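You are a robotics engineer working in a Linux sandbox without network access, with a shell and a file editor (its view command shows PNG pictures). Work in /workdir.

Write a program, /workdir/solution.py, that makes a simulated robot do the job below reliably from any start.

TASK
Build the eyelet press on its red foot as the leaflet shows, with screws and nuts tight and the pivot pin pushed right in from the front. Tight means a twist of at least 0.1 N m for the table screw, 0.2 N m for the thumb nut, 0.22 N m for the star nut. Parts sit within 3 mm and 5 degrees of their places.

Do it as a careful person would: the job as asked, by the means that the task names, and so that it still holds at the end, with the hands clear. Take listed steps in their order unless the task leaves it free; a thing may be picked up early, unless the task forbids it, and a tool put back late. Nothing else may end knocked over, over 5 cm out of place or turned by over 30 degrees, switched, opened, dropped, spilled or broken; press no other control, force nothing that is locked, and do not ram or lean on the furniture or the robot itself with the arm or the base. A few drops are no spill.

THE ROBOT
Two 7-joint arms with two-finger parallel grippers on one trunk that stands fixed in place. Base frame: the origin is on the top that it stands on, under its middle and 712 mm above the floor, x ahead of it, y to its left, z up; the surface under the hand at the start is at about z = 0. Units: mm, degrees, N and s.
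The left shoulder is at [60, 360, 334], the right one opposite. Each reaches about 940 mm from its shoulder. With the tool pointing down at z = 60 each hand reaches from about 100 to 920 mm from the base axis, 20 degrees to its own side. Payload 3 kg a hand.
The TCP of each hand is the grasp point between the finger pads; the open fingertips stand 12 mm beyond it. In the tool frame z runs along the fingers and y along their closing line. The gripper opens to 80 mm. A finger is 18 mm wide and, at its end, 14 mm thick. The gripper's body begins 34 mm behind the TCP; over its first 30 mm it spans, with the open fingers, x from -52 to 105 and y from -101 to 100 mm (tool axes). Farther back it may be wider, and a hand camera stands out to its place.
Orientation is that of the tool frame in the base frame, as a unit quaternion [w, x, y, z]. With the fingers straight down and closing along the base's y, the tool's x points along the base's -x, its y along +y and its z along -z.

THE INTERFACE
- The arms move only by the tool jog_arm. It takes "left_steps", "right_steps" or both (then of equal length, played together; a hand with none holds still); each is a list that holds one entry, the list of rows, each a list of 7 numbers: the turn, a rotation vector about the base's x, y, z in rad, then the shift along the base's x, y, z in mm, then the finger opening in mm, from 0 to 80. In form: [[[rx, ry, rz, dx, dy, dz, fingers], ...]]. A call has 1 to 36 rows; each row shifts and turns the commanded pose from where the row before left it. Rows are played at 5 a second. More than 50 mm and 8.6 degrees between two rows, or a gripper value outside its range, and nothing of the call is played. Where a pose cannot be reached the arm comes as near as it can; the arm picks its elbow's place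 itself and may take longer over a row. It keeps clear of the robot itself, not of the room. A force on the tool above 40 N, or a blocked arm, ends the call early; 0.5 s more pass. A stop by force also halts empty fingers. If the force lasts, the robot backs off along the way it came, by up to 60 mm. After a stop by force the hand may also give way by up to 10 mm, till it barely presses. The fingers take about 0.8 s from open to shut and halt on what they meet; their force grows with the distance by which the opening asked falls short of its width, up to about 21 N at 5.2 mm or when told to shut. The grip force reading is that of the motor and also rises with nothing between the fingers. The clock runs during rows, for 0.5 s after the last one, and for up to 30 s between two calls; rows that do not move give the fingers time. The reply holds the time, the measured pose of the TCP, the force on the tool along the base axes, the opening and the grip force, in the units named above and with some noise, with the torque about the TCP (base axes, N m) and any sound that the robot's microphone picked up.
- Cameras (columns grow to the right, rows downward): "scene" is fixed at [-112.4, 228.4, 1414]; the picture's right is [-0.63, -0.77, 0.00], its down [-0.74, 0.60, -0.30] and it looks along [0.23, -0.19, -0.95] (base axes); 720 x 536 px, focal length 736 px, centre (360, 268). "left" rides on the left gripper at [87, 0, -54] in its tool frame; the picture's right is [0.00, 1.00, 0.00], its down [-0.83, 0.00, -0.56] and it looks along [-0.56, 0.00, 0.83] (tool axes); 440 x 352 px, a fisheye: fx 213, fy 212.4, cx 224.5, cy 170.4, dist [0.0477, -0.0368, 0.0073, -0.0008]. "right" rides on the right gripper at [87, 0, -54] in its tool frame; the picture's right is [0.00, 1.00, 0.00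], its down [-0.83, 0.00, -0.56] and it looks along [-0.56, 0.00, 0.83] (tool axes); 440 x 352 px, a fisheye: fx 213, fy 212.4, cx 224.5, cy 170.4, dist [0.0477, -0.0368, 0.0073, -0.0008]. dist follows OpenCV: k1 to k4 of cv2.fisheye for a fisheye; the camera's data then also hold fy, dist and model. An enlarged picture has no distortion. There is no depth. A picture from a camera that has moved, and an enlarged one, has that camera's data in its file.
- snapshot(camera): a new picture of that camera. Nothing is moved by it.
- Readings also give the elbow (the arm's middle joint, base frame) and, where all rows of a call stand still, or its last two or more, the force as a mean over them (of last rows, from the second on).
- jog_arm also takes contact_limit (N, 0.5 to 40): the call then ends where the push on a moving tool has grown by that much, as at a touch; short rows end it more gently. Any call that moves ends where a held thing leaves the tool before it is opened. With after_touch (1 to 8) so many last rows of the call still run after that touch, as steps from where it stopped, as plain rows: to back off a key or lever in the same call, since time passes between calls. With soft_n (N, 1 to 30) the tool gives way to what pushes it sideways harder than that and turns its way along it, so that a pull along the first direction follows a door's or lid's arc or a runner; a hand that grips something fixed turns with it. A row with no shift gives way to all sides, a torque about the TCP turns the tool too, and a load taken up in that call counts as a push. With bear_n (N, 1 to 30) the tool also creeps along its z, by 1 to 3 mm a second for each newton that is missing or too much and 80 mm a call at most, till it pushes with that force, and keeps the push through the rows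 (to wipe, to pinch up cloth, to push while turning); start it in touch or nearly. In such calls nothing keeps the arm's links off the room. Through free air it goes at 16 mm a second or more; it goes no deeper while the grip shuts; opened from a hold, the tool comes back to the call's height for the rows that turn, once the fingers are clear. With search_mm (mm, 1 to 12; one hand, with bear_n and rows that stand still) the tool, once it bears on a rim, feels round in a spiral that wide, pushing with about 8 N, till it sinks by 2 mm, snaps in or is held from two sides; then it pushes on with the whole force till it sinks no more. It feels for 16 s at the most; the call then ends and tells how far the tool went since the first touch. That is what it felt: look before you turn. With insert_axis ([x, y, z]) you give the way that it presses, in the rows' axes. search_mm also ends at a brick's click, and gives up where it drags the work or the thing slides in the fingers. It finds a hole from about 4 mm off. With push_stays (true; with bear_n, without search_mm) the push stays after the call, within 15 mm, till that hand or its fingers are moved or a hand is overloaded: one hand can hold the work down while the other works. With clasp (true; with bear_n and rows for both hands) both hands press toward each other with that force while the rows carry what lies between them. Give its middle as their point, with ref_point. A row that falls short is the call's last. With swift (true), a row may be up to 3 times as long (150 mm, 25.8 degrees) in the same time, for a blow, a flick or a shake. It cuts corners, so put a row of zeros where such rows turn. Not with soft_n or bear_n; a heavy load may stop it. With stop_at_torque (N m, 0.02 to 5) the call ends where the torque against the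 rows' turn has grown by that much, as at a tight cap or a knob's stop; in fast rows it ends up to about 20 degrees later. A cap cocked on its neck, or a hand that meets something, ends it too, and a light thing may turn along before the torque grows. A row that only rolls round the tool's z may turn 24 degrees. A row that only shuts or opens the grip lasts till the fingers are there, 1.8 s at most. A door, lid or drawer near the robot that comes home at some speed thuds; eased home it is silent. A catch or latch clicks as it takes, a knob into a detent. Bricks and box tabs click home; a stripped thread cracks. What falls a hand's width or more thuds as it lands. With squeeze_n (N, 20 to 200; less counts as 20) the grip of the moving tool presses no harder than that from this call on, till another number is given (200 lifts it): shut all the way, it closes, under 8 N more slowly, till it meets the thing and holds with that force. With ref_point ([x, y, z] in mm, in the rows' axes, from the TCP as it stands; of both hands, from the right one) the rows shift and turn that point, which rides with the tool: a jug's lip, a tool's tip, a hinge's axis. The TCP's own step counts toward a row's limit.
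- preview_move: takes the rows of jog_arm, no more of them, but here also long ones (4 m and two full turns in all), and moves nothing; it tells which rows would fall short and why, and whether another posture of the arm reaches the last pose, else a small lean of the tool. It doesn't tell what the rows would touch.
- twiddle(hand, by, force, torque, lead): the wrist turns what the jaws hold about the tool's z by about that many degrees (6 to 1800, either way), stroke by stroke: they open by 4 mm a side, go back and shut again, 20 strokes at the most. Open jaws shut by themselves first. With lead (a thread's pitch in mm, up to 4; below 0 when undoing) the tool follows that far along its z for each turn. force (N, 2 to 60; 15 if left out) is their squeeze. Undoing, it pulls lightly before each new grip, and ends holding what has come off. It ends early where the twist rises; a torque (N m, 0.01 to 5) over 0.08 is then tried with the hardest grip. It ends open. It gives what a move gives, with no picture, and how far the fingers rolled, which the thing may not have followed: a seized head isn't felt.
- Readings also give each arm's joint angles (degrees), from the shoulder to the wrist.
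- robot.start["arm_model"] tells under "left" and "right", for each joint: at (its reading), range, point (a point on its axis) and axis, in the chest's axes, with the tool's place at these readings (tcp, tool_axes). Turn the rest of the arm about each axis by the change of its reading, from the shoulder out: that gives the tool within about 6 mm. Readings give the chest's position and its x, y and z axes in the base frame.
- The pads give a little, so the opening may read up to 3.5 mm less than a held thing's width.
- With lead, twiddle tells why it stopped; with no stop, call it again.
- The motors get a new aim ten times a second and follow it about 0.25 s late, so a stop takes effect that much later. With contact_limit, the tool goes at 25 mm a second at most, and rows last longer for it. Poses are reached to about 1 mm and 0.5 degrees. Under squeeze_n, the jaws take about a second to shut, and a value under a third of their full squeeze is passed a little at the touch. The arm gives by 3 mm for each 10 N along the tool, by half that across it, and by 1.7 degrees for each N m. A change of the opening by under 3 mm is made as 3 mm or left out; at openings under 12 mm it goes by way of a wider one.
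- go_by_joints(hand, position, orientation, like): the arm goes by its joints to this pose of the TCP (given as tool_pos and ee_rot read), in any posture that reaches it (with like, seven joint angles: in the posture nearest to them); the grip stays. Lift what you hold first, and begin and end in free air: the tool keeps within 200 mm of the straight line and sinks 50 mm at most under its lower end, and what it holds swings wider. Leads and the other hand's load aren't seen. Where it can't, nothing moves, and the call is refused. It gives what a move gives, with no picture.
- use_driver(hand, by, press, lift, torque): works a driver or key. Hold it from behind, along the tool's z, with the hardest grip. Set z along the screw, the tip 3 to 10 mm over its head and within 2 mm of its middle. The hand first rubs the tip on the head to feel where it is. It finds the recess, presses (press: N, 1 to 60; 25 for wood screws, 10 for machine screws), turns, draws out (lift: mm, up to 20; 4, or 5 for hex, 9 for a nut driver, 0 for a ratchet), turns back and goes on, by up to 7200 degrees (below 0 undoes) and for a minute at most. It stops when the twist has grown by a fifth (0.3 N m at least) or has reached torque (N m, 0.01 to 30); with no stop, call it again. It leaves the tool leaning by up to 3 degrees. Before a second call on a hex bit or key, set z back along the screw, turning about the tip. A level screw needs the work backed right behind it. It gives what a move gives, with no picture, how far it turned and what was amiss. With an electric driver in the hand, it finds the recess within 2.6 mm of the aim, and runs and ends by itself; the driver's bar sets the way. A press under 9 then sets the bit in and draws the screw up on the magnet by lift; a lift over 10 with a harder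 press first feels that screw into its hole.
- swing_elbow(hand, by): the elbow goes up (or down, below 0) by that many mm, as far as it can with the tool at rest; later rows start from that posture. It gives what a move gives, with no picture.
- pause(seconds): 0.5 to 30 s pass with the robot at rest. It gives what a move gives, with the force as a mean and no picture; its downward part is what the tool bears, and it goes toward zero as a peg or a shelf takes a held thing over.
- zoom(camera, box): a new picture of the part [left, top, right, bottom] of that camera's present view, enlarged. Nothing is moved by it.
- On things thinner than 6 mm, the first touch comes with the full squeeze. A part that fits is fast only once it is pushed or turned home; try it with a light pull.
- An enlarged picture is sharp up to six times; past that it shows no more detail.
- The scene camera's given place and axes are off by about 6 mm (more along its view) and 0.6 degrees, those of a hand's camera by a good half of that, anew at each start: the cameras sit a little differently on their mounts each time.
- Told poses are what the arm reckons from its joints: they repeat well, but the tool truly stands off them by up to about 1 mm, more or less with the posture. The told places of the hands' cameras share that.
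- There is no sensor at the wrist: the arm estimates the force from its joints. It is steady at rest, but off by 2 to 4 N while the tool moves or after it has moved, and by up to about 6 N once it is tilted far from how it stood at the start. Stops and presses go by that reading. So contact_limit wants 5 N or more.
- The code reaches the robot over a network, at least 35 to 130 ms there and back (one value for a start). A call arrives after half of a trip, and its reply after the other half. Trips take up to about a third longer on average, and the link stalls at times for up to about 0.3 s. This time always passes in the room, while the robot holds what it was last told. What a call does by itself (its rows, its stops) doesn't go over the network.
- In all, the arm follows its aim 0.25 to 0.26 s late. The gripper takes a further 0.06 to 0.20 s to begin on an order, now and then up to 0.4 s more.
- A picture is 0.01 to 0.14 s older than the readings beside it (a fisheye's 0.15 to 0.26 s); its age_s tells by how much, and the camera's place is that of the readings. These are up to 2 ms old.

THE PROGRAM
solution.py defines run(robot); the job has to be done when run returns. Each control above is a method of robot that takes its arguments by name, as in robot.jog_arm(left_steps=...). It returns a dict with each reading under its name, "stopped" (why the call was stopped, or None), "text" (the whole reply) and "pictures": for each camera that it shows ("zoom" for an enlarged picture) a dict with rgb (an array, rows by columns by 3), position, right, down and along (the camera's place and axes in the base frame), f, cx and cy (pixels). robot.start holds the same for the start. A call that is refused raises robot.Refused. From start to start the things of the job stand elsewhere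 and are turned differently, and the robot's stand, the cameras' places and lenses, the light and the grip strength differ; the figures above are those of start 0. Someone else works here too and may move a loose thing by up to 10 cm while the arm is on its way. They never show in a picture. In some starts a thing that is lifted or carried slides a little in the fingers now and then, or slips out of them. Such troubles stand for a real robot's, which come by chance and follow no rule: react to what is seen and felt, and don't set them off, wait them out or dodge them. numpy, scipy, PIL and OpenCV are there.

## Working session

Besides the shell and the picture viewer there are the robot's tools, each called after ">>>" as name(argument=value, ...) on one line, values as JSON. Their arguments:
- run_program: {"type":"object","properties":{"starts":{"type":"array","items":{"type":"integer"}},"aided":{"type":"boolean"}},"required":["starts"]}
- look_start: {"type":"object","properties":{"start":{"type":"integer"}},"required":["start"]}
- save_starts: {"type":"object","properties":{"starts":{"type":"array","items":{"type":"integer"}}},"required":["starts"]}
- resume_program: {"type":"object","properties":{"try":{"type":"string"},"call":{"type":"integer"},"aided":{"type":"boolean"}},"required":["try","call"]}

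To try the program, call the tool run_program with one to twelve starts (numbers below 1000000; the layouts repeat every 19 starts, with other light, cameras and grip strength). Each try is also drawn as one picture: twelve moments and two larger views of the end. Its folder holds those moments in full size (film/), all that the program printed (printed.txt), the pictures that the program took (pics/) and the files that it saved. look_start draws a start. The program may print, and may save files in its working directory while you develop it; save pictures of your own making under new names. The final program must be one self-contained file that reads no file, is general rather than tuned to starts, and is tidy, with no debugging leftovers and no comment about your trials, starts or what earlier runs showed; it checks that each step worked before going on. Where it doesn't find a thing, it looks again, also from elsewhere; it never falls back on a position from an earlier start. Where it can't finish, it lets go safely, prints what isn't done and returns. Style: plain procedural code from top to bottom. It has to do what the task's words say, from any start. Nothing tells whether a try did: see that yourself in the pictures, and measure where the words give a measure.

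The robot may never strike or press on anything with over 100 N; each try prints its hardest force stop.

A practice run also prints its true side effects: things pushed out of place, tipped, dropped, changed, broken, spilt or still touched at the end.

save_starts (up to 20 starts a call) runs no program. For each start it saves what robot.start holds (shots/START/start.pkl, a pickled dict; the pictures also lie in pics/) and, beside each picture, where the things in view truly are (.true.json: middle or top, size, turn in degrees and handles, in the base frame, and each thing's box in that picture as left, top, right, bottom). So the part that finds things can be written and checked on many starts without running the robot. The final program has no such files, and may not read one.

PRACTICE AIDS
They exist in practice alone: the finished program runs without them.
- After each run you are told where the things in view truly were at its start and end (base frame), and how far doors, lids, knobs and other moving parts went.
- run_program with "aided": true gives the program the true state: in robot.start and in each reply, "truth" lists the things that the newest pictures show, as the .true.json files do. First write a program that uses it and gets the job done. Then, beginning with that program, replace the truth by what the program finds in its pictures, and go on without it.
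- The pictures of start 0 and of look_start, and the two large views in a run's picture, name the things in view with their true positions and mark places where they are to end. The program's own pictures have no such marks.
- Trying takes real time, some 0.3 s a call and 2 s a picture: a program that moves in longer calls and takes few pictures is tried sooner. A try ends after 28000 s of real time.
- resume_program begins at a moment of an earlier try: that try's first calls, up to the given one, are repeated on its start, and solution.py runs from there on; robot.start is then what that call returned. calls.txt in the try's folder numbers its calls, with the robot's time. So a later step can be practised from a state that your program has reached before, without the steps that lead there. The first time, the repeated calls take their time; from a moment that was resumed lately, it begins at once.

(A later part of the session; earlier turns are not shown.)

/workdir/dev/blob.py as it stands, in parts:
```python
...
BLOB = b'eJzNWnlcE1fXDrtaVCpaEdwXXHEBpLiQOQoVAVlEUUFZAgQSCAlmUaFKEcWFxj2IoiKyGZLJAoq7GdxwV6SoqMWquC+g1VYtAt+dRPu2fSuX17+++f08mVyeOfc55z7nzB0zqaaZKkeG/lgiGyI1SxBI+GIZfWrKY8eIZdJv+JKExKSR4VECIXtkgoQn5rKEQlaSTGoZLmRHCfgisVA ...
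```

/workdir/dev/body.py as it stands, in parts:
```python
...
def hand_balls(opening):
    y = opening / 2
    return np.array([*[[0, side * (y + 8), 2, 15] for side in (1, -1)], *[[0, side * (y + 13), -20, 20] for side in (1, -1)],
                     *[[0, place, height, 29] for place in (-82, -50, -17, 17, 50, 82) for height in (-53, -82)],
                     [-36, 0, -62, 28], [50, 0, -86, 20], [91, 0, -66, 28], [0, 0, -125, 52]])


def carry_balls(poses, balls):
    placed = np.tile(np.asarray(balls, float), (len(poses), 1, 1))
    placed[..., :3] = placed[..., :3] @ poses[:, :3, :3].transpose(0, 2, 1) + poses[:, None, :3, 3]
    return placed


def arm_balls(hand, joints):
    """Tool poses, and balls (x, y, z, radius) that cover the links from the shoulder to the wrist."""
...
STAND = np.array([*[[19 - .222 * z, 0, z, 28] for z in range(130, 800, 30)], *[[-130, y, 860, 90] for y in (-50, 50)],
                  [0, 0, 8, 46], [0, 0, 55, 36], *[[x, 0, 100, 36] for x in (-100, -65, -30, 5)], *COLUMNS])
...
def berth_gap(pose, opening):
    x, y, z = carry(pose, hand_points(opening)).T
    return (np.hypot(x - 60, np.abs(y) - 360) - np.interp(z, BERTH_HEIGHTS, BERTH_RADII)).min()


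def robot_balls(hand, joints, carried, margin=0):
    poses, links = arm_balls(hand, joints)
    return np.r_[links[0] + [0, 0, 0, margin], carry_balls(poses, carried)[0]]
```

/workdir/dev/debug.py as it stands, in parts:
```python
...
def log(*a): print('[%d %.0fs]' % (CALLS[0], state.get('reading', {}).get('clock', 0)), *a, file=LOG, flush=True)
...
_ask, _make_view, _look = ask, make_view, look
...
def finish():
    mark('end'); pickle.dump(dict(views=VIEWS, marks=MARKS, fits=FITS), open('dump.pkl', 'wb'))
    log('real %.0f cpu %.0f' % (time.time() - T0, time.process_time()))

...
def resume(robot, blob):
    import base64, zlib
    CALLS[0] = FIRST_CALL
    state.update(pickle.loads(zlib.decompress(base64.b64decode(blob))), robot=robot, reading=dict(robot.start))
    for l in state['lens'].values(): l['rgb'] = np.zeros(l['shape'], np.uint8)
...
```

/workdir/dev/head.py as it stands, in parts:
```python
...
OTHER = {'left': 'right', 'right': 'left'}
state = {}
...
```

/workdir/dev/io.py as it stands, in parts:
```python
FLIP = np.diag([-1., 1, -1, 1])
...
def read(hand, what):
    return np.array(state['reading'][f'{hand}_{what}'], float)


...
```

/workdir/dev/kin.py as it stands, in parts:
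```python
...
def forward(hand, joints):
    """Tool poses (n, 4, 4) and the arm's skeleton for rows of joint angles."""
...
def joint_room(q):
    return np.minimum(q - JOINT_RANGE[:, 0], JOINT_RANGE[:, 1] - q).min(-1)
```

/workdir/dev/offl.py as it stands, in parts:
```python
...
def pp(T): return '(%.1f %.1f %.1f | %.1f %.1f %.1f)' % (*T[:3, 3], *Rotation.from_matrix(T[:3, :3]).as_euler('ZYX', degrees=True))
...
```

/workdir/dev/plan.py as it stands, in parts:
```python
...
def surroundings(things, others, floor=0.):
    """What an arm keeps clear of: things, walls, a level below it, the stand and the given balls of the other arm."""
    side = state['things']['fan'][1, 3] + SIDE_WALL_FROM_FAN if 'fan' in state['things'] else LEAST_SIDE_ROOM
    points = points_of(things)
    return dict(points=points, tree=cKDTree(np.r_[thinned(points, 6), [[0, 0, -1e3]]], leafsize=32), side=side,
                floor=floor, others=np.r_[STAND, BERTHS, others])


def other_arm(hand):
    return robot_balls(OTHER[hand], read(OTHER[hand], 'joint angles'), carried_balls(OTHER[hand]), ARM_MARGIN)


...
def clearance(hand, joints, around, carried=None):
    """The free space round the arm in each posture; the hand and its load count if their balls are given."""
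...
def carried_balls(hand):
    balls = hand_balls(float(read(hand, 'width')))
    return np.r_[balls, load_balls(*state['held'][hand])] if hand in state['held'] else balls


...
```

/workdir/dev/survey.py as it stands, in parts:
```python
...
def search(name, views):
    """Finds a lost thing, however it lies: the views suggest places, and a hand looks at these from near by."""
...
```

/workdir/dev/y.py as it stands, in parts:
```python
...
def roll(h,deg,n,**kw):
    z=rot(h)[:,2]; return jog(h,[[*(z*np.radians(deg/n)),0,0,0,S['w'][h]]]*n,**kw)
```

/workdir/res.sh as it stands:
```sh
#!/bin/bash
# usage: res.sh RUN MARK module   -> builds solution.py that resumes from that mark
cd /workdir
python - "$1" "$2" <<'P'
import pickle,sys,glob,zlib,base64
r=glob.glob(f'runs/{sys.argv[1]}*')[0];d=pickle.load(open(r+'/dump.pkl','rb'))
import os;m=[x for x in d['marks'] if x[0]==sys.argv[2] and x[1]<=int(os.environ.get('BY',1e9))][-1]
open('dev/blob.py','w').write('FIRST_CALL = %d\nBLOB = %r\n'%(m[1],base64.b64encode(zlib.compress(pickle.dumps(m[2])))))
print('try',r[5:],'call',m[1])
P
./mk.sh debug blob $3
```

>>> resume_program(try="042_start103", call=214)

```text
start 103: the program ran to its end; ended at 410 s after 78 calls; force stops 0; side effects: ep guide is still touched; picture: runs/054_start103/film.png
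truly, at the start (base frame, mm): press table middle [310.0, 91.0, 4.0], turned -88.0 degrees; eyelet anvil middle [283.0, -328.0, 25.0], turned -100.0 degrees; edge guide middle [84.0, 234.0, 9.0], turned -166.0 degrees; spacer tube middle [120.0, 71.0, 30.0], turned 157.0 degrees; press arm middle [437.0, 140.0, 39.0], turned 179.0 degrees; clamp collar middle [152.0, 130.0, 4.0], turned 36.0 degrees; return spring middle [234.0, 88.0, 13.0], turned 89.0 degrees; press ram middle [410.0, -387.0, 52.0], turned -84.0 degrees; press lever middle [359.0, -507.0, 11.0], turned -6.0 degrees; pivot pin middle [314.0, -394.0, 20.0], turned -84.0 degrees; table screw middle [394.0, -243.0, 19.0], turned -84.0 degrees; table screw middle [399.0, -285.0, 19.0], turned -84.0 degrees; thumb nut middle [204.0, -245.0, 8.0], turned -73.0 degrees; star nut middle [114.0, -251.0, 8.0], turned 114.0 degrees; desk fan plug middle [685.0, 130.0, 160.0], turned -90.0 degrees; leaflet middle [561.0, -178.0, 133.0], turned -92.0 degrees
truly, at the end (base frame, mm): press table middle [310.0, 91.0, 4.0], turned -88.0 degrees; eyelet anvil middle [283.0, -328.0, 25.0], turned -100.0 degrees; edge guide middle [327.0, 152.0, 173.0], turned -112.0 degrees; press arm middle [437.0, 140.0, 39.0], turned 179.0 degrees; clamp collar middle [152.0, 130.0, 4.0], turned 36.0 degrees; return spring middle [234.0, 88.0, 13.0], turned 89.0 degrees; press ram middle [410.0, -387.0, 52.0], turned -84.0 degrees; press lever middle [359.0, -507.0, 11.0], turned -6.0 degrees; pivot pin middle [314.0, -394.0, 20.0], turned -84.0 degrees; table screw middle [394.0, -243.0, 19.0], turned -84.0 degrees; table screw middle [399.0, -285.0, 19.0], turned -84.0 degrees; thumb nut middle [204.0, -245.0, 8.0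], turned -73.0 degrees; desk fan vanes middle [414.0, 344.0, 265.0], turned to 0.0 degrees (shut 0.0, open 180.0); desk fan speed dial middle [386.0, 339.0, 47.0], turned to 0.0 degrees (shut 0.0, open 120.0); desk fan middle [455.0, 351.0, 200.0], turned -80.0 degrees; cross screwdriver middle [221.0, -87.0, 15.0], turned -81.0 degrees
truly, parts that move: desk fan vanes turns from 0 (shut) to 180 (open) degrees: 0 at the start, 0 to 0 on the way, 0 at the end; desk fan speed dial turns from 0 (shut) to 120 (open) degrees: 0 at the start, 0 to 0 on the way, 0 at the end
star 120.0861209337332 the star did not stay where it was put
guide 130.1391966347439 the right arm was stopped on its way
```

```bash
cd /workdir && grep -v plan_move runs/054_start103/log.txt | cut -c1-220 | head -90
```

```text
[220 265s]    fit star [0]  d [ 0.91  0.39 -0.  ] [-0.    0.   -0.39] score 0.45 sight 1.00
[223 275s]    fit star [1]  d [-0.37  0.92  0.  ] [-0.   -0.    0.12] score 0.47 sight 1.00
[229 283s]    fit star [2] hold d [-0.11  0.11  0.  ] [-0.01 -0.    0.03] score 0.40 sight 1.00
[232 294s] take star <right tilt 55 cost 15 50 wait -45 at (117.4 -246.7 21.1 | 56.7 55.0 -0.0) top [ 207. -110.  161.]>  -> None cpu 0.3
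[232 294s] take star <right tilt 55 cost 15 50 wait -45 at (117.4 -246.7 21.1 | 56.7 55.0 -0.0) top [ 207. -110.  161.]>  -> None cpu 0.3
[236 301s]    fit star [3] hold d [ 1.05  0.01 -3.56] [-0.    0.98 -0.  ] score 0.31 sight 0.91
[236 301s]    fit star [3] hold d [-0.22  0.01  0.01] [-0.   -0.03 -0.  ] score 0.25 sight 0.94
[236 301s] SLID star (3.2 0.0 -1.4 | -0.0 1.0 0.0)
[237 306s] bring right <65>  -> <right tilt 55 cost 4 0 wait -45 at (274.6 194.8 21.9 | -135.0 55.1 -0.0) top [275. 195. 147.]> cpu 0.6
[237 306s] bring right <65>  -> <right tilt 55 cost 4 0 wait -45 at (274.6 194.8 21.9 | -135.0 55.1 -0.0) top [275. 195. 147.]> cpu 0.6
[238 310s]   > jog_arm stopped in row 14 (right hand): the force on the tool changed by as much as was asked; the commanded pose now lies on the row's line, as far along as the tool got
[243 318s]    fit star [4, 5]  d [-0.36 -0.62 -0.  ] [ 0.   -0.    0.22] score 0.25 sight 2.00
[243 318s] set_down right <65> RAISED Trouble('the star did not stay where it was put')
[243 318s] set_down right <65> RAISED Trouble('the star did not stay where it was put')
[249 356s]    fit guide [6]  d [-1.1   0.08 -0.02] [-0.   -0.   -0.18] score 0.64 sight 1.00
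[251 363s]    fit guide [7]  d [-1.    0.03 -0.03] [-0.    0.   -0.22] score 0.50 sight 1.00
[256 370s]    fit guide [8] hold d [0.21 0.06 0.  ] [-0.02  0.07 -0.01] score 0.38 sight 0.69
[258 378s] take guide <right tilt -30 cost 14 41 wait -45 at (86.7 232.6 16.9 | 104.2 -30.0 0.0) top [ 87. 155. 158.]>  -> None cpu 0.3
[258 378s] take guide <right tilt -30 cost 14 41 wait -45 at (86.7 232.6 16.9 | 104.2 -30.0 0.0) top [ 87. 155. 158.]>  -> None cpu 0.3
[258 378s] REFUSED go_by_joints it found no way there; nothing moved right [ 78.  13. -14. 131. -63.  46. -51.] [-43. -30.  -1. 115.  -1.  95.   1.] [  72.   18.    2.  127. -123.  -17.   96.]
[258 378s] REFUSED go_by_joints it found no way there; nothing moved right [ 75.  15.  -6. 129. -93.  15.  23.] [-43. -30.  -1. 115.  -1.  95.   1.] [  72.   18.    2.  127. -123.  -17.   96.]
[258 378s] REFUSED go_by_joints it found no way there; nothing moved right [  73.   17.   -2.  128. -108.   -1.   60.] [-43. -30.  -1. 115.  -1.  95.   1.] [  72.   18.    2.  127. -123.  -17.   96.]
[264 386s] REFUSED go_by_joints it found no way there; nothing moved right [ 75.  15.  -6. 129. -93.  15.  23.] [-43. -30.  -1. 115.  -1.  95.   1.] [  93.   19.  -22.  123. -122.   -7.   78.]
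[270 394s] REFUSED go_by_joints it found no way there; nothing moved right [ 78.  13. -14. 131. -63.  46. -51.] [-43. -30.  -1. 115.  -1.  95.   1.] [ 129.   41.  -67.  115. -123.  -17.   75.]
[271 395s]   > swing_elbow right hand out of reach, approached as far as the arm can: row 1
[271 395s] REFUSED go_by_joints it found no way there; nothing moved right [ 76.  14. -10. 130. -78.  30. -14.] [-43. -30.  -1. 115.  -1.  95.   1.] [ 129.   41.  -67.  115. -123.  -17.   75.]
[272 396s]   > swing_elbow right hand out of reach, approached as far as the arm can: row 1
[278 404s]   > jog_arm right hand out of reach, approached as far as the arm can: row 3 (row 3: the arm would meet the robot's body; short by 4.0 mm and 1.0 degrees)
[278 404s] JOINTS right [-43.1, -29.9, -1.4, 114.9, -0.6, 95.2, 0.7] [124.2, 51.4, -64.0, 101.7, -162.1, -27.1, 100.2]
[278 404s] REFUSED go_by_joints it found no way there; nothing moved right [ 78.  13. -14. 131. -63.  46. -51.] [-43. -30.  -1. 115.  -1.  95.   1.] [ 124.   51.  -64.  102. -162.  -27.  100.]
[279 405s]   > swing_elbow right hand out of reach, approached as far as the arm can: row 1
[280 406s]   > jog_arm right hand out of reach, approached as far as the arm can: row 1 (row 1: the arm would meet the robot's body; short by 4.0 mm and 2.0 degrees)
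[280 406s] JOINTS right [-43.1, -29.9, -1.4, 114.9, -0.6, 95.2, 0.7] [124.2, 51.4, -64.0, 101.7, -162.1, -27.1, 100.2]
[281 407s]   > jog_arm right hand out of reach, approached as far as the arm can: row 4 (row 4: the arm would meet the robot's body; short by 5.0 mm and 2.0 degrees)
[281 407s] JOINTS right [-43.1, -29.9, -1.4, 114.9, -0.6, 95.2, 0.7] [123.5, 52.6, -64.2, 101.0, -163.6, -28.7, 98.1]
[282 408s]   > jog_arm right hand out of reach, approached as far as the arm can: row 1 (row 1: the arm would meet the robot's body; short by 5.0 mm and 2.0 degrees)
[282 408s] JOINTS right [-43.1, -29.9, -1.4, 114.9, -0.6, 95.2, 0.7] [123.5, 52.6, -64.2, 101.0, -163.6, -28.7, 98.1]
[283 408s]   > jog_arm right hand out of reach, approached as far as the arm can: row 1 (row 1: the arm would meet the robot's body; short by 5.0 mm and 2.0 degrees)
[283 408s] JOINTS right [-43.1, -29.9, -1.4, 114.9, -0.6, 95.2, 0.7] [123.5, 52.6, -64.2, 101.0, -163.6, -28.7, 98.1]
[284 409s]   > jog_arm right hand out of reach, approached as far as the arm can: row 1 (row 1: the arm would meet the robot's body; short by 5.0 mm and 2.0 degrees)
[284 409s] JOINTS right [-43.1, -29.9, -1.4, 114.9, -0.6, 95.2, 0.7] [123.5, 52.6, -64.2, 101.0, -163.6, -28.7, 98.1]
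[285 410s]   > jog_arm right hand out of reach, approached as far as the arm can: row 1 (row 1: the arm would meet the robot's body; short by 4.0 mm and 2.0 degrees)
[285 410s] JOINTS right [-43.1, -29.9, -1.4, 114.9, -0.6, 95.2, 0.7] [123.5, 52.6, -64.2, 101.0, -163.6, -28.7, 98.1]
[285 410s] bring right <65> RAISED Blocked('the right arm was stopped on its way')
[285 410s] bring right <65> RAISED Blocked('the right arm was stopped on its way')
[285 410s] set_down right <65> RAISED Blocked('the right arm was stopped on its way')
[285 410s] set_down right <65> RAISED Blocked('the right arm was stopped on its way')
[285 410s] MARK end
[285 410s] real 161 cpu 55
```

```bash
cd /workdir && cat > tmp/refused.py <<'E'
exec(open('dev/offl.py').read())
import re
def cyl(b):
    x,y,z,r=np.moveaxis(b,-1,0)
    return np.hypot(np.maximum(0,np.hypot(x-60,abs(y)-360)-90),np.maximum(0,abs(z-92)-48))-12-r
def near(A,C):
    G=np.linalg.norm(A[:,None,:3]-C[:,:3],axis=2)-A[:,3:]-C[:,3];i,j=np.unravel_index(G.argmin(),G.shape);return '%.0f(%d,%d)'%(G.min(),i,j)
def show(h,q,o):
    P,B=arm_balls(h,q);P=P[0];B=B[0];O=robot_balls(OTHER[h],o,hand_balls(80));H=carry_balls(P[None],hand_balls(52))[0]
    print('    ',q.round(),pp(P@FLIP),'berth %.0f'%berth_gap(P,50),'linkcyl %.0f'%cyl(B[3:]).min(),'mast',near(np.r_[B,H],STAND[:-10]),'other',near(np.r_[B,H],O),'self',near(np.r_[B[14:],H],B[:6]))
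for run in sys.argv[1:]:
  for l in open(f'runs/{run}/log.txt'):
    m=re.search(r'(REFUSED).*moved (\w+) \[(.*?)\] \[(.*?)\] \[(.*?)\]',l)
    if m:
        h=m[2];g,a,b=[np.array(x.split(),float) for x in m.groups()[2:]];q=dict(left=a,right=b);print(l[:12],h)
        for w in np.linspace(q[h],g,4): show(h,w,q[OTHER[h]])
    m=re.search(r'(JOINTS) (\w+) (\[.*?\]) (\[.*?\])',l)
    if m: q=dict(left=np.array(eval(m[3])),right=np.array(eval(m[4])));print('MET',end='');show(m[2],q[m[2]],q[OTHER[m[2]]])
E
python tmp/refused.py 054_start103 046_start96 | head -60; grep -A3 -B3 REFUSED runs/042_start103/log.txt | cut -c1-200;  grep -B2 REFUSED runs/042_start97/log.txt runs/041_start76/log.txt | cut -c1-220
```

```text
[258 378s] R right
     [  72.   18.    2.  127. -123.  -17.   96.] (79.7 152.9 156.9 | 105.2 -29.3 0.0) berth 88 linkcyl 177 mast 45(35,3) other 80(36,0) self 242(0,4)
     [  74.   16.   -3.  128. -103.    4.   47.] (181.6 198.1 164.6 | 130.6 -15.8 -33.4) berth 84 linkcyl 155 mast 104(17,6) other 56(36,0) self 230(0,4)
     [ 76.  15.  -9. 130. -83.  25.  -2.] (294.2 172.4 173.8 | 138.5 19.4 -37.5) berth 121 linkcyl 168 mast 147(17,6) other 70(18,0) self 224(0,0)
     [ 78.  13. -14. 131. -63.  46. -51.] (369.7 84.2 178.2 | 164.7 44.2 -1.4) berth 181 linkcyl 186 mast 161(15,5) other 77(17,0) self 225(0,0)
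[258 378s] R right
     [  72.   18.    2.  127. -123.  -17.   96.] (79.7 152.9 156.9 | 105.2 -29.3 0.0) berth 88 linkcyl 177 mast 45(35,3) other 80(36,0) self 242(0,4)
     [  73.   17.   -1.  128. -113.   -6.   72.] (127.1 184.1 161.3 | 120.4 -27.4 -19.6) berth 73 linkcyl 163 mast 76(35,2) other 58(36,0) self 235(0,4)
     [  74.   16.   -3.  128. -103.    4.   47.] (183.1 199.1 167.8 | 130.3 -15.9 -33.8) berth 84 linkcyl 157 mast 105(17,6) other 53(36,0) self 230(0,4)
     [ 75.  15.  -6. 129. -93.  15.  23.] (241.9 195.3 174.6 | 134.5 0.8 -40.0) berth 108 linkcyl 159 mast 123(17,6) other 62(19,0) self 226(0,4)
[258 378s] R right
     [  72.   18.    2.  127. -123.  -17.   96.] (79.7 152.9 156.9 | 105.2 -29.3 0.0) berth 88 linkcyl 177 mast 45(35,3) other 80(36,0) self 242(0,4)
     [  72.   18.    1.  127. -118.  -12.   84.] (103.4 169.7 157.3 | 112.7 -29.7 -9.8) berth 82 linkcyl 169 mast 61(35,2) other 69(36,0) self 238(0,4)
     [  73.   17.   -1.  128. -113.   -6.   72.] (129.9 182.8 158.2 | 119.6 -27.3 -19.2) berth 75 linkcyl 162 mast 77(35,2) other 61(36,0) self 235(0,4)
     [  73.   17.   -2.  128. -108.   -1.   60.] (158.8 191.6 159.5 | 125.1 -22.5 -27.1) berth 78 linkcyl 158 mast 96(35,1) other 58(36,0) self 232(0,4)
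[264 386s] R right
     [  93.   19.  -22.  123. -122.   -7.   78.] (160.0 195.0 166.1 | 126.1 -22.8 -27.8) berth 75 linkcyl 160 mast 100(35,2) other 52(36,0) self 243(0,0)
     [  87.   18.  -17.  125. -112.    0.   60.] (183.6 205.0 170.4 | 130.9 -17.5 -34.8) berth 80 linkcyl 156 mast 107(17,6) other 49(36,0) self 235(0,0)
     [  81.   16.  -11.  127. -103.    8.   41.] (212.0 205.4 173.6 | 133.3 -9.3 -39.1) berth 91 linkcyl 155 mast 113(17,6) other 55(36,0) self 230(0,0)
     [ 75.  15.  -6. 129. -93.  15.  23.] (241.9 195.3 174.6 | 134.5 0.8 -40.0) berth 108 linkcyl 159 mast 123(17,6) other 62(19,0) self 226(0,4)
[270 394s] R right
     [ 129.   41.  -67.  115. -123.  -17.   75.] (246.9 194.2 173.6 | 134.0 0.7 -39.9) berth 111 linkcyl 161 mast 18(10,14) other 64(19,0) self 247(0,0)
     [ 112.   32.  -49.  120. -103.    4.   33.] (298.0 203.8 150.7 | 138.9 12.9 -45.1) berth 120 linkcyl 145 mast 64(9,13) other 76(18,0) self 224(0,0)
     [ 95.  22. -32. 126. -83.  25.  -9.] (349.7 165.7 158.7 | 141.4 32.8 -36.9) berth 140 linkcyl 167 mast 120(9,14) other 70(17,0) self 218(0,0)
     [ 78.  13. -14. 131. -63.  46. -51.] (369.7 84.2 178.2 | 164.7 44.2 -1.4) berth 181 linkcyl 186 mast 161(15,5) other 77(17,0) self 225(0,0)
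[271 395s] R right
     [ 129.   41.  -67.  115. -123.  -17.   75.] (246.9 194.2 173.6 | 134.0 0.7 -39.9) berth 111 linkcyl 161 mast 18(10,14) other 64(19,0) self 247(0,0)
     [ 111.   32.  -48.  120. -108.   -1.   45.] (272.5 198.8 137.4 | 137.2 4.7 -41.7) berth 123 linkcyl 143 mast 62(9,13) other 81(18,0) self 228(0,0)
     [ 94.  23. -29. 125. -93.  14.  16.] (298.9 188.6 145.4 | 137.5 14.4 -41.2) berth 124 linkcyl 150 mast 118(9,14) other 76(18,0) self 221(0,0)
     [ 76.  14. -10. 130. -78.  30. -14.] (322.1 154.1 177.8 | 140.8 27.7 -33.4) berth 134 linkcyl 180 mast 164(15,4) other 74(17,0) self 223(0,0)
MET     [ 124.   51.  -64.  102. -162.  -27.  100.] (311.3 161.3 177.3 | 139.2 24.6 -35.1) berth 127 linkcyl 162 mast -12(10,12) other 14(16,0) self 281(3,5)
[278 404s] R right
     [ 124.   51.  -64.  102. -162.  -27.  100.] (313.0 159.4 177.9 | 139.0 24.3 -35.0) berth 130 linkcyl 162 mast -9(10,12) other 18(16,0) self 281(3,5)
     [ 109.   38.  -47.  112. -129.   -3.   50.] (308.3 204.6 125.6 | 150.8 18.7 -41.2) berth 129 linkcyl 146 mast 42(9,12) other 92(16,0) self 276(0,0)
     [ 93.  26. -31. 121. -96.  22.  -1.] (353.0 190.7 155.0 | 146.2 33.9 -40.9) berth 136 linkcyl 157 mast 110(9,14) other 74(17,0) self 236(0,0)
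     [ 78.  13. -14. 131. -63.  46. -51.] (369.7 84.2 178.2 | 164.7 44.2 -1.4) berth 181 linkcyl 186 mast 161(15,5) other 77(17,0) self 225(0,0)
MET     [ 124.   51.  -64.  102. -162.  -27.  100.] (311.3 161.3 177.3 | 139.2 24.6 -35.1) berth 127 linkcyl 162 mast -12(10,12) other 14(16,0) self 281(3,5)
MET     [ 124.   53.  -64.  101. -164.  -29.   98.] (320.1 153.2 177.4 | 141.4 28.3 -32.7) berth 132 linkcyl 161 mast -12(10,12) other 15(16,0) self 281(3,5)
MET     [ 124.   53.  -64.  101. -164.  -29.   98.] (320.1 153.2 177.4 | 141.4 28.3 -32.7) berth 132 linkcyl 161 mast -12(10,12) other 15(16,0) self 281(3,5)
MET     [ 124.   53.  -64.  101. -164.  -29.   98.] (320.1 153.2 177.4 | 141.4 28.3 -32.7) berth 132 linkcyl 161 mast -12(10,12) other 15(16,0) self 281(3,5)
MET     [ 124.   53.  -64.  101. -164.  -29.   98.] (320.1 153.2 177.4 | 141.4 28.3 -32.7) berth 132 linkcyl 161 mast -12(10,12) other 15(16,0) self 281(3,5)
MET     [ 124.   53.  -64.  101. -164.  -29.   98.] (320.1 153.2 177.4 | 141.4 28.3 -32.7) berth 132 linkcyl 161 mast -12(10,12) other 15(16,0) self 281(3,5)
[1362 2246s]    fit guide [474]  d [-0.86 -0.48 -0.03] [-0.   -0.    0.35] score 0.35 sight 1.00
[1371 2259s]    fit guide [475] hold d [-0.13  0.03 -0.01] [-0.02 -0.02  0.01] score 0.19 sight 0.77
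[1373 2268s] take guide <right tilt -30 cost 12 33 wait -45 at (86.7 232.6 16.9 | 104.2 -30.0 0.0) top [ 87. 155. 158.]>  -> None cpu 0.4
[1373 2268s] REFUSED go_by_joints it found no way there; nothing moved
[1379 2280s]    fit guide [476] hold d [ 0.19  0.05 -0.27] [-0.02  0.44  0.01] score 0.41 sight 0.80
[1380 2286s] bring right <65>  -> <right tilt -30 cost 2 0 wait -45 at (280.8 159.3 16.5 | 135.0 -29.9 -0.0) top [281. 159. 162.]> cpu 0.7
[1381 2290s]   > jog_arm stopped in row 16 (right hand): the force on the tool changed by as much as was asked; the commanded pose now lies on the row's line, as far along as the tool got
runs/042_start97/log.txt-[154 253s]   > jog_arm stopped in row 2 (left hand): the arm was blocked (arm near the robot's body); the commanded pose is now the measured one
runs/042_start97/log.txt-[154 253s] MARK held table
runs/042_start97/log.txt:[155 254s] REFUSED go_by_joints it found no way there; nothing moved
--
runs/042_start97/log.txt-[1540 2788s] MARK search star
runs/042_start97/log.txt-[1540 2788s]    found star (100.9 -214.3 -1.0 | 10.1 -0.0 -0.0) 0.64 0.37 0.37 0.35 0.33 0.31 0.24 0.21 0.19 0.14
runs/042_start97/log.txt:[1543 2809s] REFUSED go_by_joints it found no way there; nothing moved
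runs/042_start97/log.txt:[1544 2811s] REFUSED go_by_joints it found no way there; nothing moved
runs/042_start97/log.txt:[1545 2813s] REFUSED go_by_joints it found no way there; nothing moved
--
runs/042_start97/log.txt-[1665 2986s] MARK search star
runs/042_start97/log.txt-[1665 2986s]    found star (101.5 -214.9 0.0 | 10.5 -0.0 0.0) 0.62 0.33 0.31 0.28 0.28 0.27 0.26 0.23 0.20 0.15
runs/042_start97/log.txt:[1667 3005s] REFUSED go_by_joints it found no way there; nothing moved
runs/042_start97/log.txt:[1668 3007s] REFUSED go_by_joints it found no way there; nothing moved
runs/042_start97/log.txt:[1669 3009s] REFUSED go_by_joints it found no way there; nothing moved
--
runs/041_start76/log.txt-[913 1298s] MARK search thumb
runs/041_start76/log.txt-[913 1298s]    found thumb (220.9 -223.0 11.4 | 128.2 90.0 0.0) 0.60 0.57 0.57 0.54 0.54 0.50 0.49 0.39 0.35 0.28
runs/041_start76/log.txt:[916 1310s] REFUSED go_by_joints it found no way there; nothing moved
runs/041_start76/log.txt:[917 1312s] REFUSED go_by_joints it found no way there; nothing moved
runs/041_start76/log.txt:[918 1313s] REFUSED go_by_joints it found no way there; nothing moved
```

```bash
cd /workdir && sed -n '212,216p;255,266p' runs/054_start103/calls.txt | cut -c1-260; grep -n "def between" -A6 dev/*.py | head -10; for r in runs/04[127]_*; do echo -n "$(grep -c go_by_joints $r/calls.txt) "; done
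```

```text
212 233.8 s zoom
213 234.4 s zoom
214 236.8 s go_by_joints
215 257.6 s jog_arm
216 260.0 s go_by_joints
255 370.0 s jog_arm
256 370.0 s zoom
257 371.6 s jog_arm
258 378.2 s jog_arm
259 380.3 s jog_arm
260 381.5 s jog_arm
261 382.8 s jog_arm
262 384.0 s jog_arm
263 385.1 s jog_arm
264 386.4 s jog_arm
265 387.4 s jog_arm
266 388.8 s jog_arm
dev/mod.py:31:def between(a, b, gap):
dev/mod.py-32-    """Points from a to b, ends included, no farther apart than the gap."""
dev/mod.py-33-    return np.linspace(a, b, 1 + int(np.ceil(np.linalg.norm(b - a, axis=-1).max() / gap)))
dev/mod.py-34-
dev/mod.py-35-
dev/mod.py-36-def edges_of(piece):
dev/mod.py-37-    """Rows of point, direction, the two faces' normals, whether only an outline shows, and length."""
338 364 280 394    386 10 191  515 171   300 0 0 0 0 0 0 grep: runs/042_start100/calls.txt: No such file or directory
grep: runs/042_start101/calls.txt: No such file or directory
grep: runs/042_start102/calls.txt: No such file or directory
grep: runs/042_start106/calls.txt: No such file or directory
grep: runs/042_start97/calls.txt: No such file or directory
grep: runs/042_start98/calls.txt: No such file or directory
```

```bash
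cd /workdir && cat > dev/e18.py <<'E'
def run(robot):
    resume(robot, BLOB)
    try:
        hand = 'right'; q0 = read(hand, 'joint angles'); rng = np.random.default_rng(1)
        around = surroundings(state['things'], other_arm(hand), 60)
        def gj(q, tag):
            a = read(hand, 'joint angles'); P = forward(hand, np.linspace(a, q, 12))[0]
            try:
                r = _ask('go_by_joints', hand=hand, position=P[-1][:3, 3].tolist(), like=q.tolist(), orientation=np.roll(Rotation.from_matrix(P[-1][:3, :3]).as_quat(), 1).tolist())
                print(tag, 'ok     ', q.round(), P[-1][:3, 3].round(), 'off', (read(hand, 'joint angles') - q).round(), r['stopped']); return True
            except robot.Refused as e: print(tag, 'REFUSED', q.round(), P[-1][:3, 3].round(), pp(P[-1] @ FLIP)); return False
        n = 0
        while n < 36:
            q = q0 + rng.uniform(-1, 1, 7) * [12, 10, 12, 10, 45, 45, 70]
            if joint_room(q) < 8 or clearance(hand, np.linspace(read(hand, 'joint angles'), q, 15), around, carried_balls(hand)).min() < 22: continue
            n += 1
            if gj(q, 'to  '): gj(q0, 'back')
    except Exception: log(traceback.format_exc()); print(traceback.format_exc())
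    finish()
E
./res.sh 054_start103 end e18
```

```text
try 054_start103 call 285
2375 /workdir/solution.py
```

>>> resume_program(try="054_start103", call=258)

```text
start 103: the program ran to its end; ended at 453 s after 59 calls; force stops 0; side effects: none; picture: runs/055_start103/film.png
truly, at the start (base frame, mm): press table middle [310.0, 91.0, 4.0], turned -88.0 degrees; eyelet anvil middle [283.0, -328.0, 25.0], turned -100.0 degrees; edge guide middle [84.0, 234.0, 9.0], turned -166.0 degrees; spacer tube middle [120.0, 71.0, 30.0], turned 157.0 degrees; press arm middle [437.0, 140.0, 39.0], turned 179.0 degrees; clamp collar middle [152.0, 130.0, 4.0], turned 36.0 degrees; return spring middle [234.0, 88.0, 13.0], turned 89.0 degrees; press ram middle [410.0, -387.0, 52.0], turned -84.0 degrees; press lever middle [359.0, -507.0, 11.0], turned -6.0 degrees; pivot pin middle [314.0, -394.0, 20.0], turned -84.0 degrees; table screw middle [394.0, -243.0, 19.0], turned -84.0 degrees; table screw middle [399.0, -285.0, 19.0], turned -84.0 degrees; thumb nut middle [204.0, -245.0, 8.0], turned -73.0 degrees; star nut middle [114.0, -251.0, 8.0], turned 114.0 degrees; desk fan plug middle [685.0, 130.0, 160.0], turned -90.0 degrees; leaflet middle [561.0, -178.0, 133.0], turned -92.0 degrees
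truly, at the end (base frame, mm): press table middle [310.0, 91.0, 4.0], turned -88.0 degrees; edge guide middle [185.0, 163.0, 9.0], turned -75.0 degrees; spacer tube middle [120.0, 71.0, 30.0], turned 157.0 degrees; press arm middle [437.0, 140.0, 39.0], turned 179.0 degrees; clamp collar middle [152.0, 130.0, 4.0], turned 36.0 degrees; return spring middle [234.0, 88.0, 13.0], turned 89.0 degrees; star nut middle [280.0, 201.0, 8.0], turned -78.0 degrees; cross screwdriver middle [221.0, -87.0, 15.0], turned -81.0 degrees; desk fan speed dial middle [386.0, 339.0, 47.0], turned to 0.0 degrees (shut 0.0, open 120.0); desk fan vanes middle [414.0, 344.0, 265.0], turned to 0.0 degrees (shut 0.0, open 180.0); desk fan middle [455.0, 351.0, 200.0], turned -80.0 degrees
truly, parts that move: desk fan vanes turns from 0 (shut) to 180 (open) degrees: 0 at the start, 0 to 0 on the way, 0 at the end; desk fan speed dial turns from 0 (shut) to 120 (open) degrees: 0 at the start, 0 to 0 on the way, 0 at the end
. 154. 160.] off [ 0. -0. -0.  0.  1.  0. -1.] None
to   ok      [  67.   24.    3.  125. -116.  -20.   98.] [102. 160. 133.] off [ 3. -0. -4.  1.  3. -1. -3.] None
back ok      [  72.   17.    1.  128. -119.  -17.   92.] [ 88. 154. 160.] off [ 0. -0. -0.  1.  2. -0. -2.] None
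to   REFUSED [ 80.  14.  -9. 133. -92.   1.  47.] [157. 185. 167.] (156.5 184.5 166.9 | 122.9 -20.5 -27.0)
to   REFUSED [  70.   13.    6.  135. -133.   10.   49.] [140. 146. 136.] (140.0 145.7 135.8 | 157.4 0.8 -39.0)
to   ok      [ 75.  14.  -6. 135. -96. -10. 109.] [131. 159. 162.] off [-5. -0.  5.  1.  2.  1. -3.] None
back ok      [  72.   17.    1.  128. -119.  -17.   92.] [ 88. 154. 160.] off [ 4. -0. -5.  1.  5. -1. -6.] None
to   ok      [ 78.  22.  -1. 128. -97.  -9.  53.] [ 69. 191. 131.] off [-4.  0.  4.  0. -1.  1. -0.] None
back ok      [  72.   17.    1.  128. -119.  -17.   92.] [ 88. 154. 160.] off [ 4. -0. -5.  1.  3. -1. -3.] None
to   REFUSED [  62.   14.   -0.  123. -132.   14.   49.] [324. 189. 209.] (324.1 189.2 209.2 | 139.4 1.1 -52.3)
to   ok      [  69.   13.   -9.  136. -109.   27.  106.] [347. 100. 149.] off [-12.   4.  23.  -8. -24. -29.   6.] stopped (right hand): the held thing left the tool; the commanded pose is now the measured one
back ok      [  72.   17.    1.  128. -119.  -17.   92.] [ 88. 154. 160.] off [ 2.  0. -3.  0.  2. -0. -2.] None
to   ok      [  74.   23.   -2.  122. -134.    1.   80.] [178. 191. 122.] off [-4. -0.  3.  1.  3.  1. -5.] None
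back ok      [  72.   17.    1.  128. -119.  -17.   92.] [ 88. 154. 160.] off [ 4. -0. -4.  1.  3. -1. -3.] None
to   ok      [  72.   11.   -5.  129. -120.   27.  109.] [314. 187. 224.] off [-3. -0.  3.  0.  0.  0. -0.] None
back ok      [  72.   17.    1.  128. -119.  -17.   92.] [ 88. 154. 160.] off [ 0. -0. -0.  0.  2.  0. -2.] None
to   ok      [  75.    8.  -10.  124. -123.   22.   29.] [321. 213. 281.] off [-1.  0.  1. -0.  0. -0. -0.] None
back ok      [  72.   17.    1.  128. -119.  -17.   92.] [ 88. 154. 160.] off [ 3. -0. -3.  0.  2. -0. -1.] None
to   ok      [  61.   19.   -3.  121. -116.    3.  110.] [312. 188. 181.] off [-4.  0.  4.  0.  1.  0. -2.] None
back ok      [  72.   17.    1.  128. -119.  -17.   92.] [ 88. 154. 160.] off [ 0.  0. -0.  0. -0. -0.  0.] None
to   ok      [  60.   15.    5.  126. -124.    9.   43.] [262. 187. 185.] off [-2.  0.  2. -0.  0.  0. -1.] None
back ok      [  72.   17.    1.  128. -119.  -17.   92.] [ 88. 154. 160.] off [ 1. -0. -1.  1.  3.  0. -3.] None
```

```bash
cd /workdir && cat runs/055_start103/printed.txt | cut -c1-170
```

```text
to   REFUSED [ 78.  23.   7. 130. -81.   0.  92.] [ 13. 198. 112.] (12.7 198.3 112.3 | 71.6 -25.7 8.2)
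to   REFUSED [  62.   17.   -6.  121. -118.    9.   63.] [369. 175. 201.] (369.4 175.4 201.2 | 116.1 -17.9 -44.3)
to   ok      [  72.    8.    1.  138. -138.    5.   84.] [164. 122. 162.] off [-3. -0.  3.  0.  2. -0. -2.] None
back ok      [  72.   17.    1.  128. -119.  -17.   92.] [ 88. 154. 160.] off [-1.  0.  1.  0.  0.  0. -1.] None
to   REFUSED [  66.   13.   -9.  133. -105.   -7.   27.] [251. 133. 169.] (250.6 132.9 169.5 | 141.6 -9.8 -30.9)
to   ok      [  73.   19.    1.  127. -112.   25.   86.] [233. 210. 156.] off [ 2.  0. -2. -0.  1. -0. -0.] None
back ok      [  72.   17.    1.  128. -119.  -17.   92.] [ 88. 154. 160.] off [ 4. -0. -4.  1.  3. -1. -2.] None
to   ok      [  82.   21.   -7.  127. -124.   -5.   75.] [119. 162. 118.] off [-0. -0.  0.  0.  1.  1. -1.] None
back ok      [  72.   17.    1.  128. -119.  -17.   92.] [ 88. 154. 160.] off [ 2. -0. -2.  1.  3. -0. -3.] None
to   ok      [ 69.  27.  -1. 124. -91. -20.  60.] [130. 208. 133.] off [-3.  0.  3. -0. -2.  1.  1.] None
back ok      [  72.   17.    1.  128. -119.  -17.   92.] [ 88. 154. 160.] off [ 2. -0. -3.  1.  4. -0. -4.] None
to   REFUSED [ 61.   9.  -6. 138. -98.  16.  29.] [346.  83. 164.] (345.7 83.2 164.3 | 119.2 1.8 -38.7)
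to   ok      [  80.   12.   -7.  137. -150.    6.   66.] [172. 111. 130.] off [-3. -0.  3.  0.  2.  0. -2.] None
back ok      [  72.   17.    1.  128. -119.  -17.   92.] [ 88. 154. 160.] off [ 0. -0. -1.  1.  4.  0. -4.] None
to   REFUSED [ 77.  10.  -3. 137. -77.  27.  28.] [225. 147. 163.] (224.8 146.8 163.1 | 115.2 0.3 -37.1)
to   REFUSED [  65.   19.    2.  127. -112.   11.   52.] [248. 181. 138.] (247.6 181.4 137.6 | 126.1 -11.0 -37.5)
to   ok      [  63.   17.   -3.  129. -110.   -4.   82.] [242. 154. 153.] off [ 1.  0. -1. -0. -0. -1.  1.] None
back ok      [  72.   17.    1.  128. -119.  -17.   92.] [ 88. 154. 160.] off [ 1. -0. -1.  0.  0.  0.  0.] None
to   ok      [  81.   14.   -4.  134. -135.    5.   74.] [125. 137. 129.] off [-4. -0.  4.  1.  2.  1. -3.] None
back ok      [  72.   17.    1.  128. -119.  -17.   92.] [ 88. 154. 160.] off [ 4. -0. -5.  1.  5. -1. -5.] None
to   REFUSED [  62.   16.   -9.  129. -108.  -10.   32.] [283. 135. 165.] (283.1 135.1 165.1 | 136.9 -12.6 -30.1)
to   REFUSED [  61.   10.    8.  130. -144.    1.   40.] [200. 148. 185.] (200.3 148.0 185.1 | 169.5 8.2 -39.6)
to   ok      [  63.   12.   -2.  136. -134.  -20.   89.] [168.  59. 151.] off [ 1. -0. -1.  0.  1.  0. -2.] None
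back ok      [  72.   17.    1.  128. -119.  -17.   92.] [ 88. 154. 160.] off [ 0.  0. -0. -1. -3. -0.  3.] None
to   ok      [ 68.  23. -10. 123. -90.  -6.  93.] [287. 199. 155.] off [-0. -0.  0.  0.  2. -0. -2.] None
back ok      [  72.   17.    1.  128. -119.  -17.   92.] [ 88. 154. 160.] off [ 1. -0. -2.  1.  2. -0. -2.] None
to   ok      [  60.   20.   -3.  123. -146.  -19.   70.] [256.  90. 136.] off [ 4. -0. -6.  1.  7. -1. -8.] None
back ok      [  72.   17.    1.  128. -119.  -17.   92.] [ 88. 154. 160.] off [ 2. -0. -2.  1.  3. -0. -3.] None
to   ok      [  67.   14.   -1.  124. -135.  -20.   71.] [162. 143. 193.] off [ 4.  0. -4.  0.  2. -1. -2.] None
back ok      [  72.   17.    1.  128. -119.  -17.   92.] [ 88. 154. 160.] off [ 4. -0. -4.  1.  3. -1. -3.] None
to   REFUSED [  62.    9.   -4.  120. -128.  -10.   34.] [281. 185. 281.] (280.8 185.5 281.0 | 157.9 -1.1 -45.7)
to   REFUSED [ 65.  15.  -8. 130. -99.  -0.  23.] [302. 151. 171.] (302.4 151.3 170.8 | 134.9 -5.9 -34.8)
to   ok      [  63.   15.    9.  132. -104.   -1.   71.] [141. 178. 162.] off [-2.  0.  2.  0. -0.  0. -0.] None
back ok      [  72.   17.    1.  128. -119.  -17.   92.] [ 88. 154. 160.] off [ 1.  0. -1. -0. -1. -0.  1.] None
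to   ok      [  83.   14.   -7.  132. -149.   26.  102.] [202. 199. 171.] off [-1. -0.  1.  0. -0.  0.  0.] None
back ok      [  72.   17.    1.  128. -119.  -17.   92.] [ 88. 154. 160.] off [ 1.  0. -1. -1. -1. -0.  2.] None
to   ok      [  61.   23.    7.  124. -130.    0.  106.] [189. 170. 113.] off [-5.  0.  4.  1.  3.  1. -5.] None
back ok      [  72.   17.    1.  128. -119.  -17.   92.] [ 88. 154. 160.] off [ 0. -0. -0.  0.  1.  0. -1.] None
to   ok      [  67.   24.    3.  125. -116.  -20.   98.] [102. 160. 133.] off [ 3. -0. -4.  1.  3. -1. -3.] None
back ok      [  72.   17.    1.  128. -119.  -17.   92.] [ 88. 154. 160.] off [ 0. -0. -0.  1.  2. -0. -2.] None
to   REFUSED [ 80.  14.  -9. 133. -92.   1.  47.] [157. 185. 167.] (156.5 184.5 166.9 | 122.9 -20.5 -27.0)
to   REFUSED [  70.   13.    6.  135. -133.   10.   49.] [140. 146. 136.] (140.0 145.7 135.8 | 157.4 0.8 -39.0)
to   ok      [ 75.  14.  -6. 135. -96. -10. 109.] [131. 159. 162.] off [-5. -0.  5.  1.  2.  1. -3.] None
back ok      [  72.   17.    1.  128. -119.  -17.   92.] [ 88. 154. 160.] off [ 4. -0. -5.  1.  5. -1. -6.] None
to   ok      [ 78.  22.  -1. 128. -97.  -9.  53.] [ 69. 191. 131.] off [-4.  0.  4.  0. -1.  1. -0.] None
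back ok      [  72.   17.    1.  128. -119.  -17.   92.] [ 88. 154. 160.] off [ 4. -0. -5.  1.  3. -1. -3.] None
to   REFUSED [  62.   14.   -0.  123. -132.   14.   49.] [324. 189. 209.] (324.1 189.2 209.2 | 139.4 1.1 -52.3)
to   ok      [  69.   13.   -9.  136. -109.   27.  106.] [347. 100. 149.] off [-12.   4.  23.  -8. -24. -29.   6.] stopped (right hand): the held thing left the tool; the
back ok      [  72.   17.    1.  128. -119.  -17.   92.] [ 88. 154. 160.] off [ 2.  0. -3.  0.  2. -0. -2.] None
to   ok      [  74.   23.   -2.  122. -134.    1.   80.] [178. 191. 122.] off [-4. -0.  3.  1.  3.  1. -5.] None
back ok      [  72.   17.    1.  128. -119.  -17.   92.] [ 88. 154. 160.] off [ 4. -0. -4.  1.  3. -1. -3.] None
to   ok      [  72.   11.   -5.  129. -120.   27.  109.] [314. 187. 224.] off [-3. -0.  3.  0.  0.  0. -0.] None
back ok      [  72.   17.    1.  128. -119.  -17.   92.] [ 88. 154. 160.] off [ 0. -0. -0.  0.  2.  0. -2.] None
to   ok      [  75.    8.  -10.  124. -123.   22.   29.] [321. 213. 281.] off [-1.  0.  1. -0.  0. -0. -0.] None
back ok      [  72.   17.    1.  128. -119.  -17.   92.] [ 88. 154. 160.] off [ 3. -0. -3.  0.  2. -0. -1.] None
to   ok      [  61.   19.   -3.  121. -116.    3.  110.] [312. 188. 181.] off [-4.  0.  4.  0.  1.  0. -2.] None
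back ok      [  72.   17.    1.  128. -119.  -17.   92.] [ 88. 154. 160.] off [ 0.  0. -0.  0. -0. -0.  0.] None
to   ok      [  60.   15.    5.  126. -124.    9.   43.] [262. 187. 185.] off [-2.  0.  2. -0.  0.  0. -1.] None
back ok      [  72.   17.    1.  128. -119.  -17.   92.] [ 88. 154. 160.] off [ 1. -0. -1.  1.  3.  0. -3.] None
```

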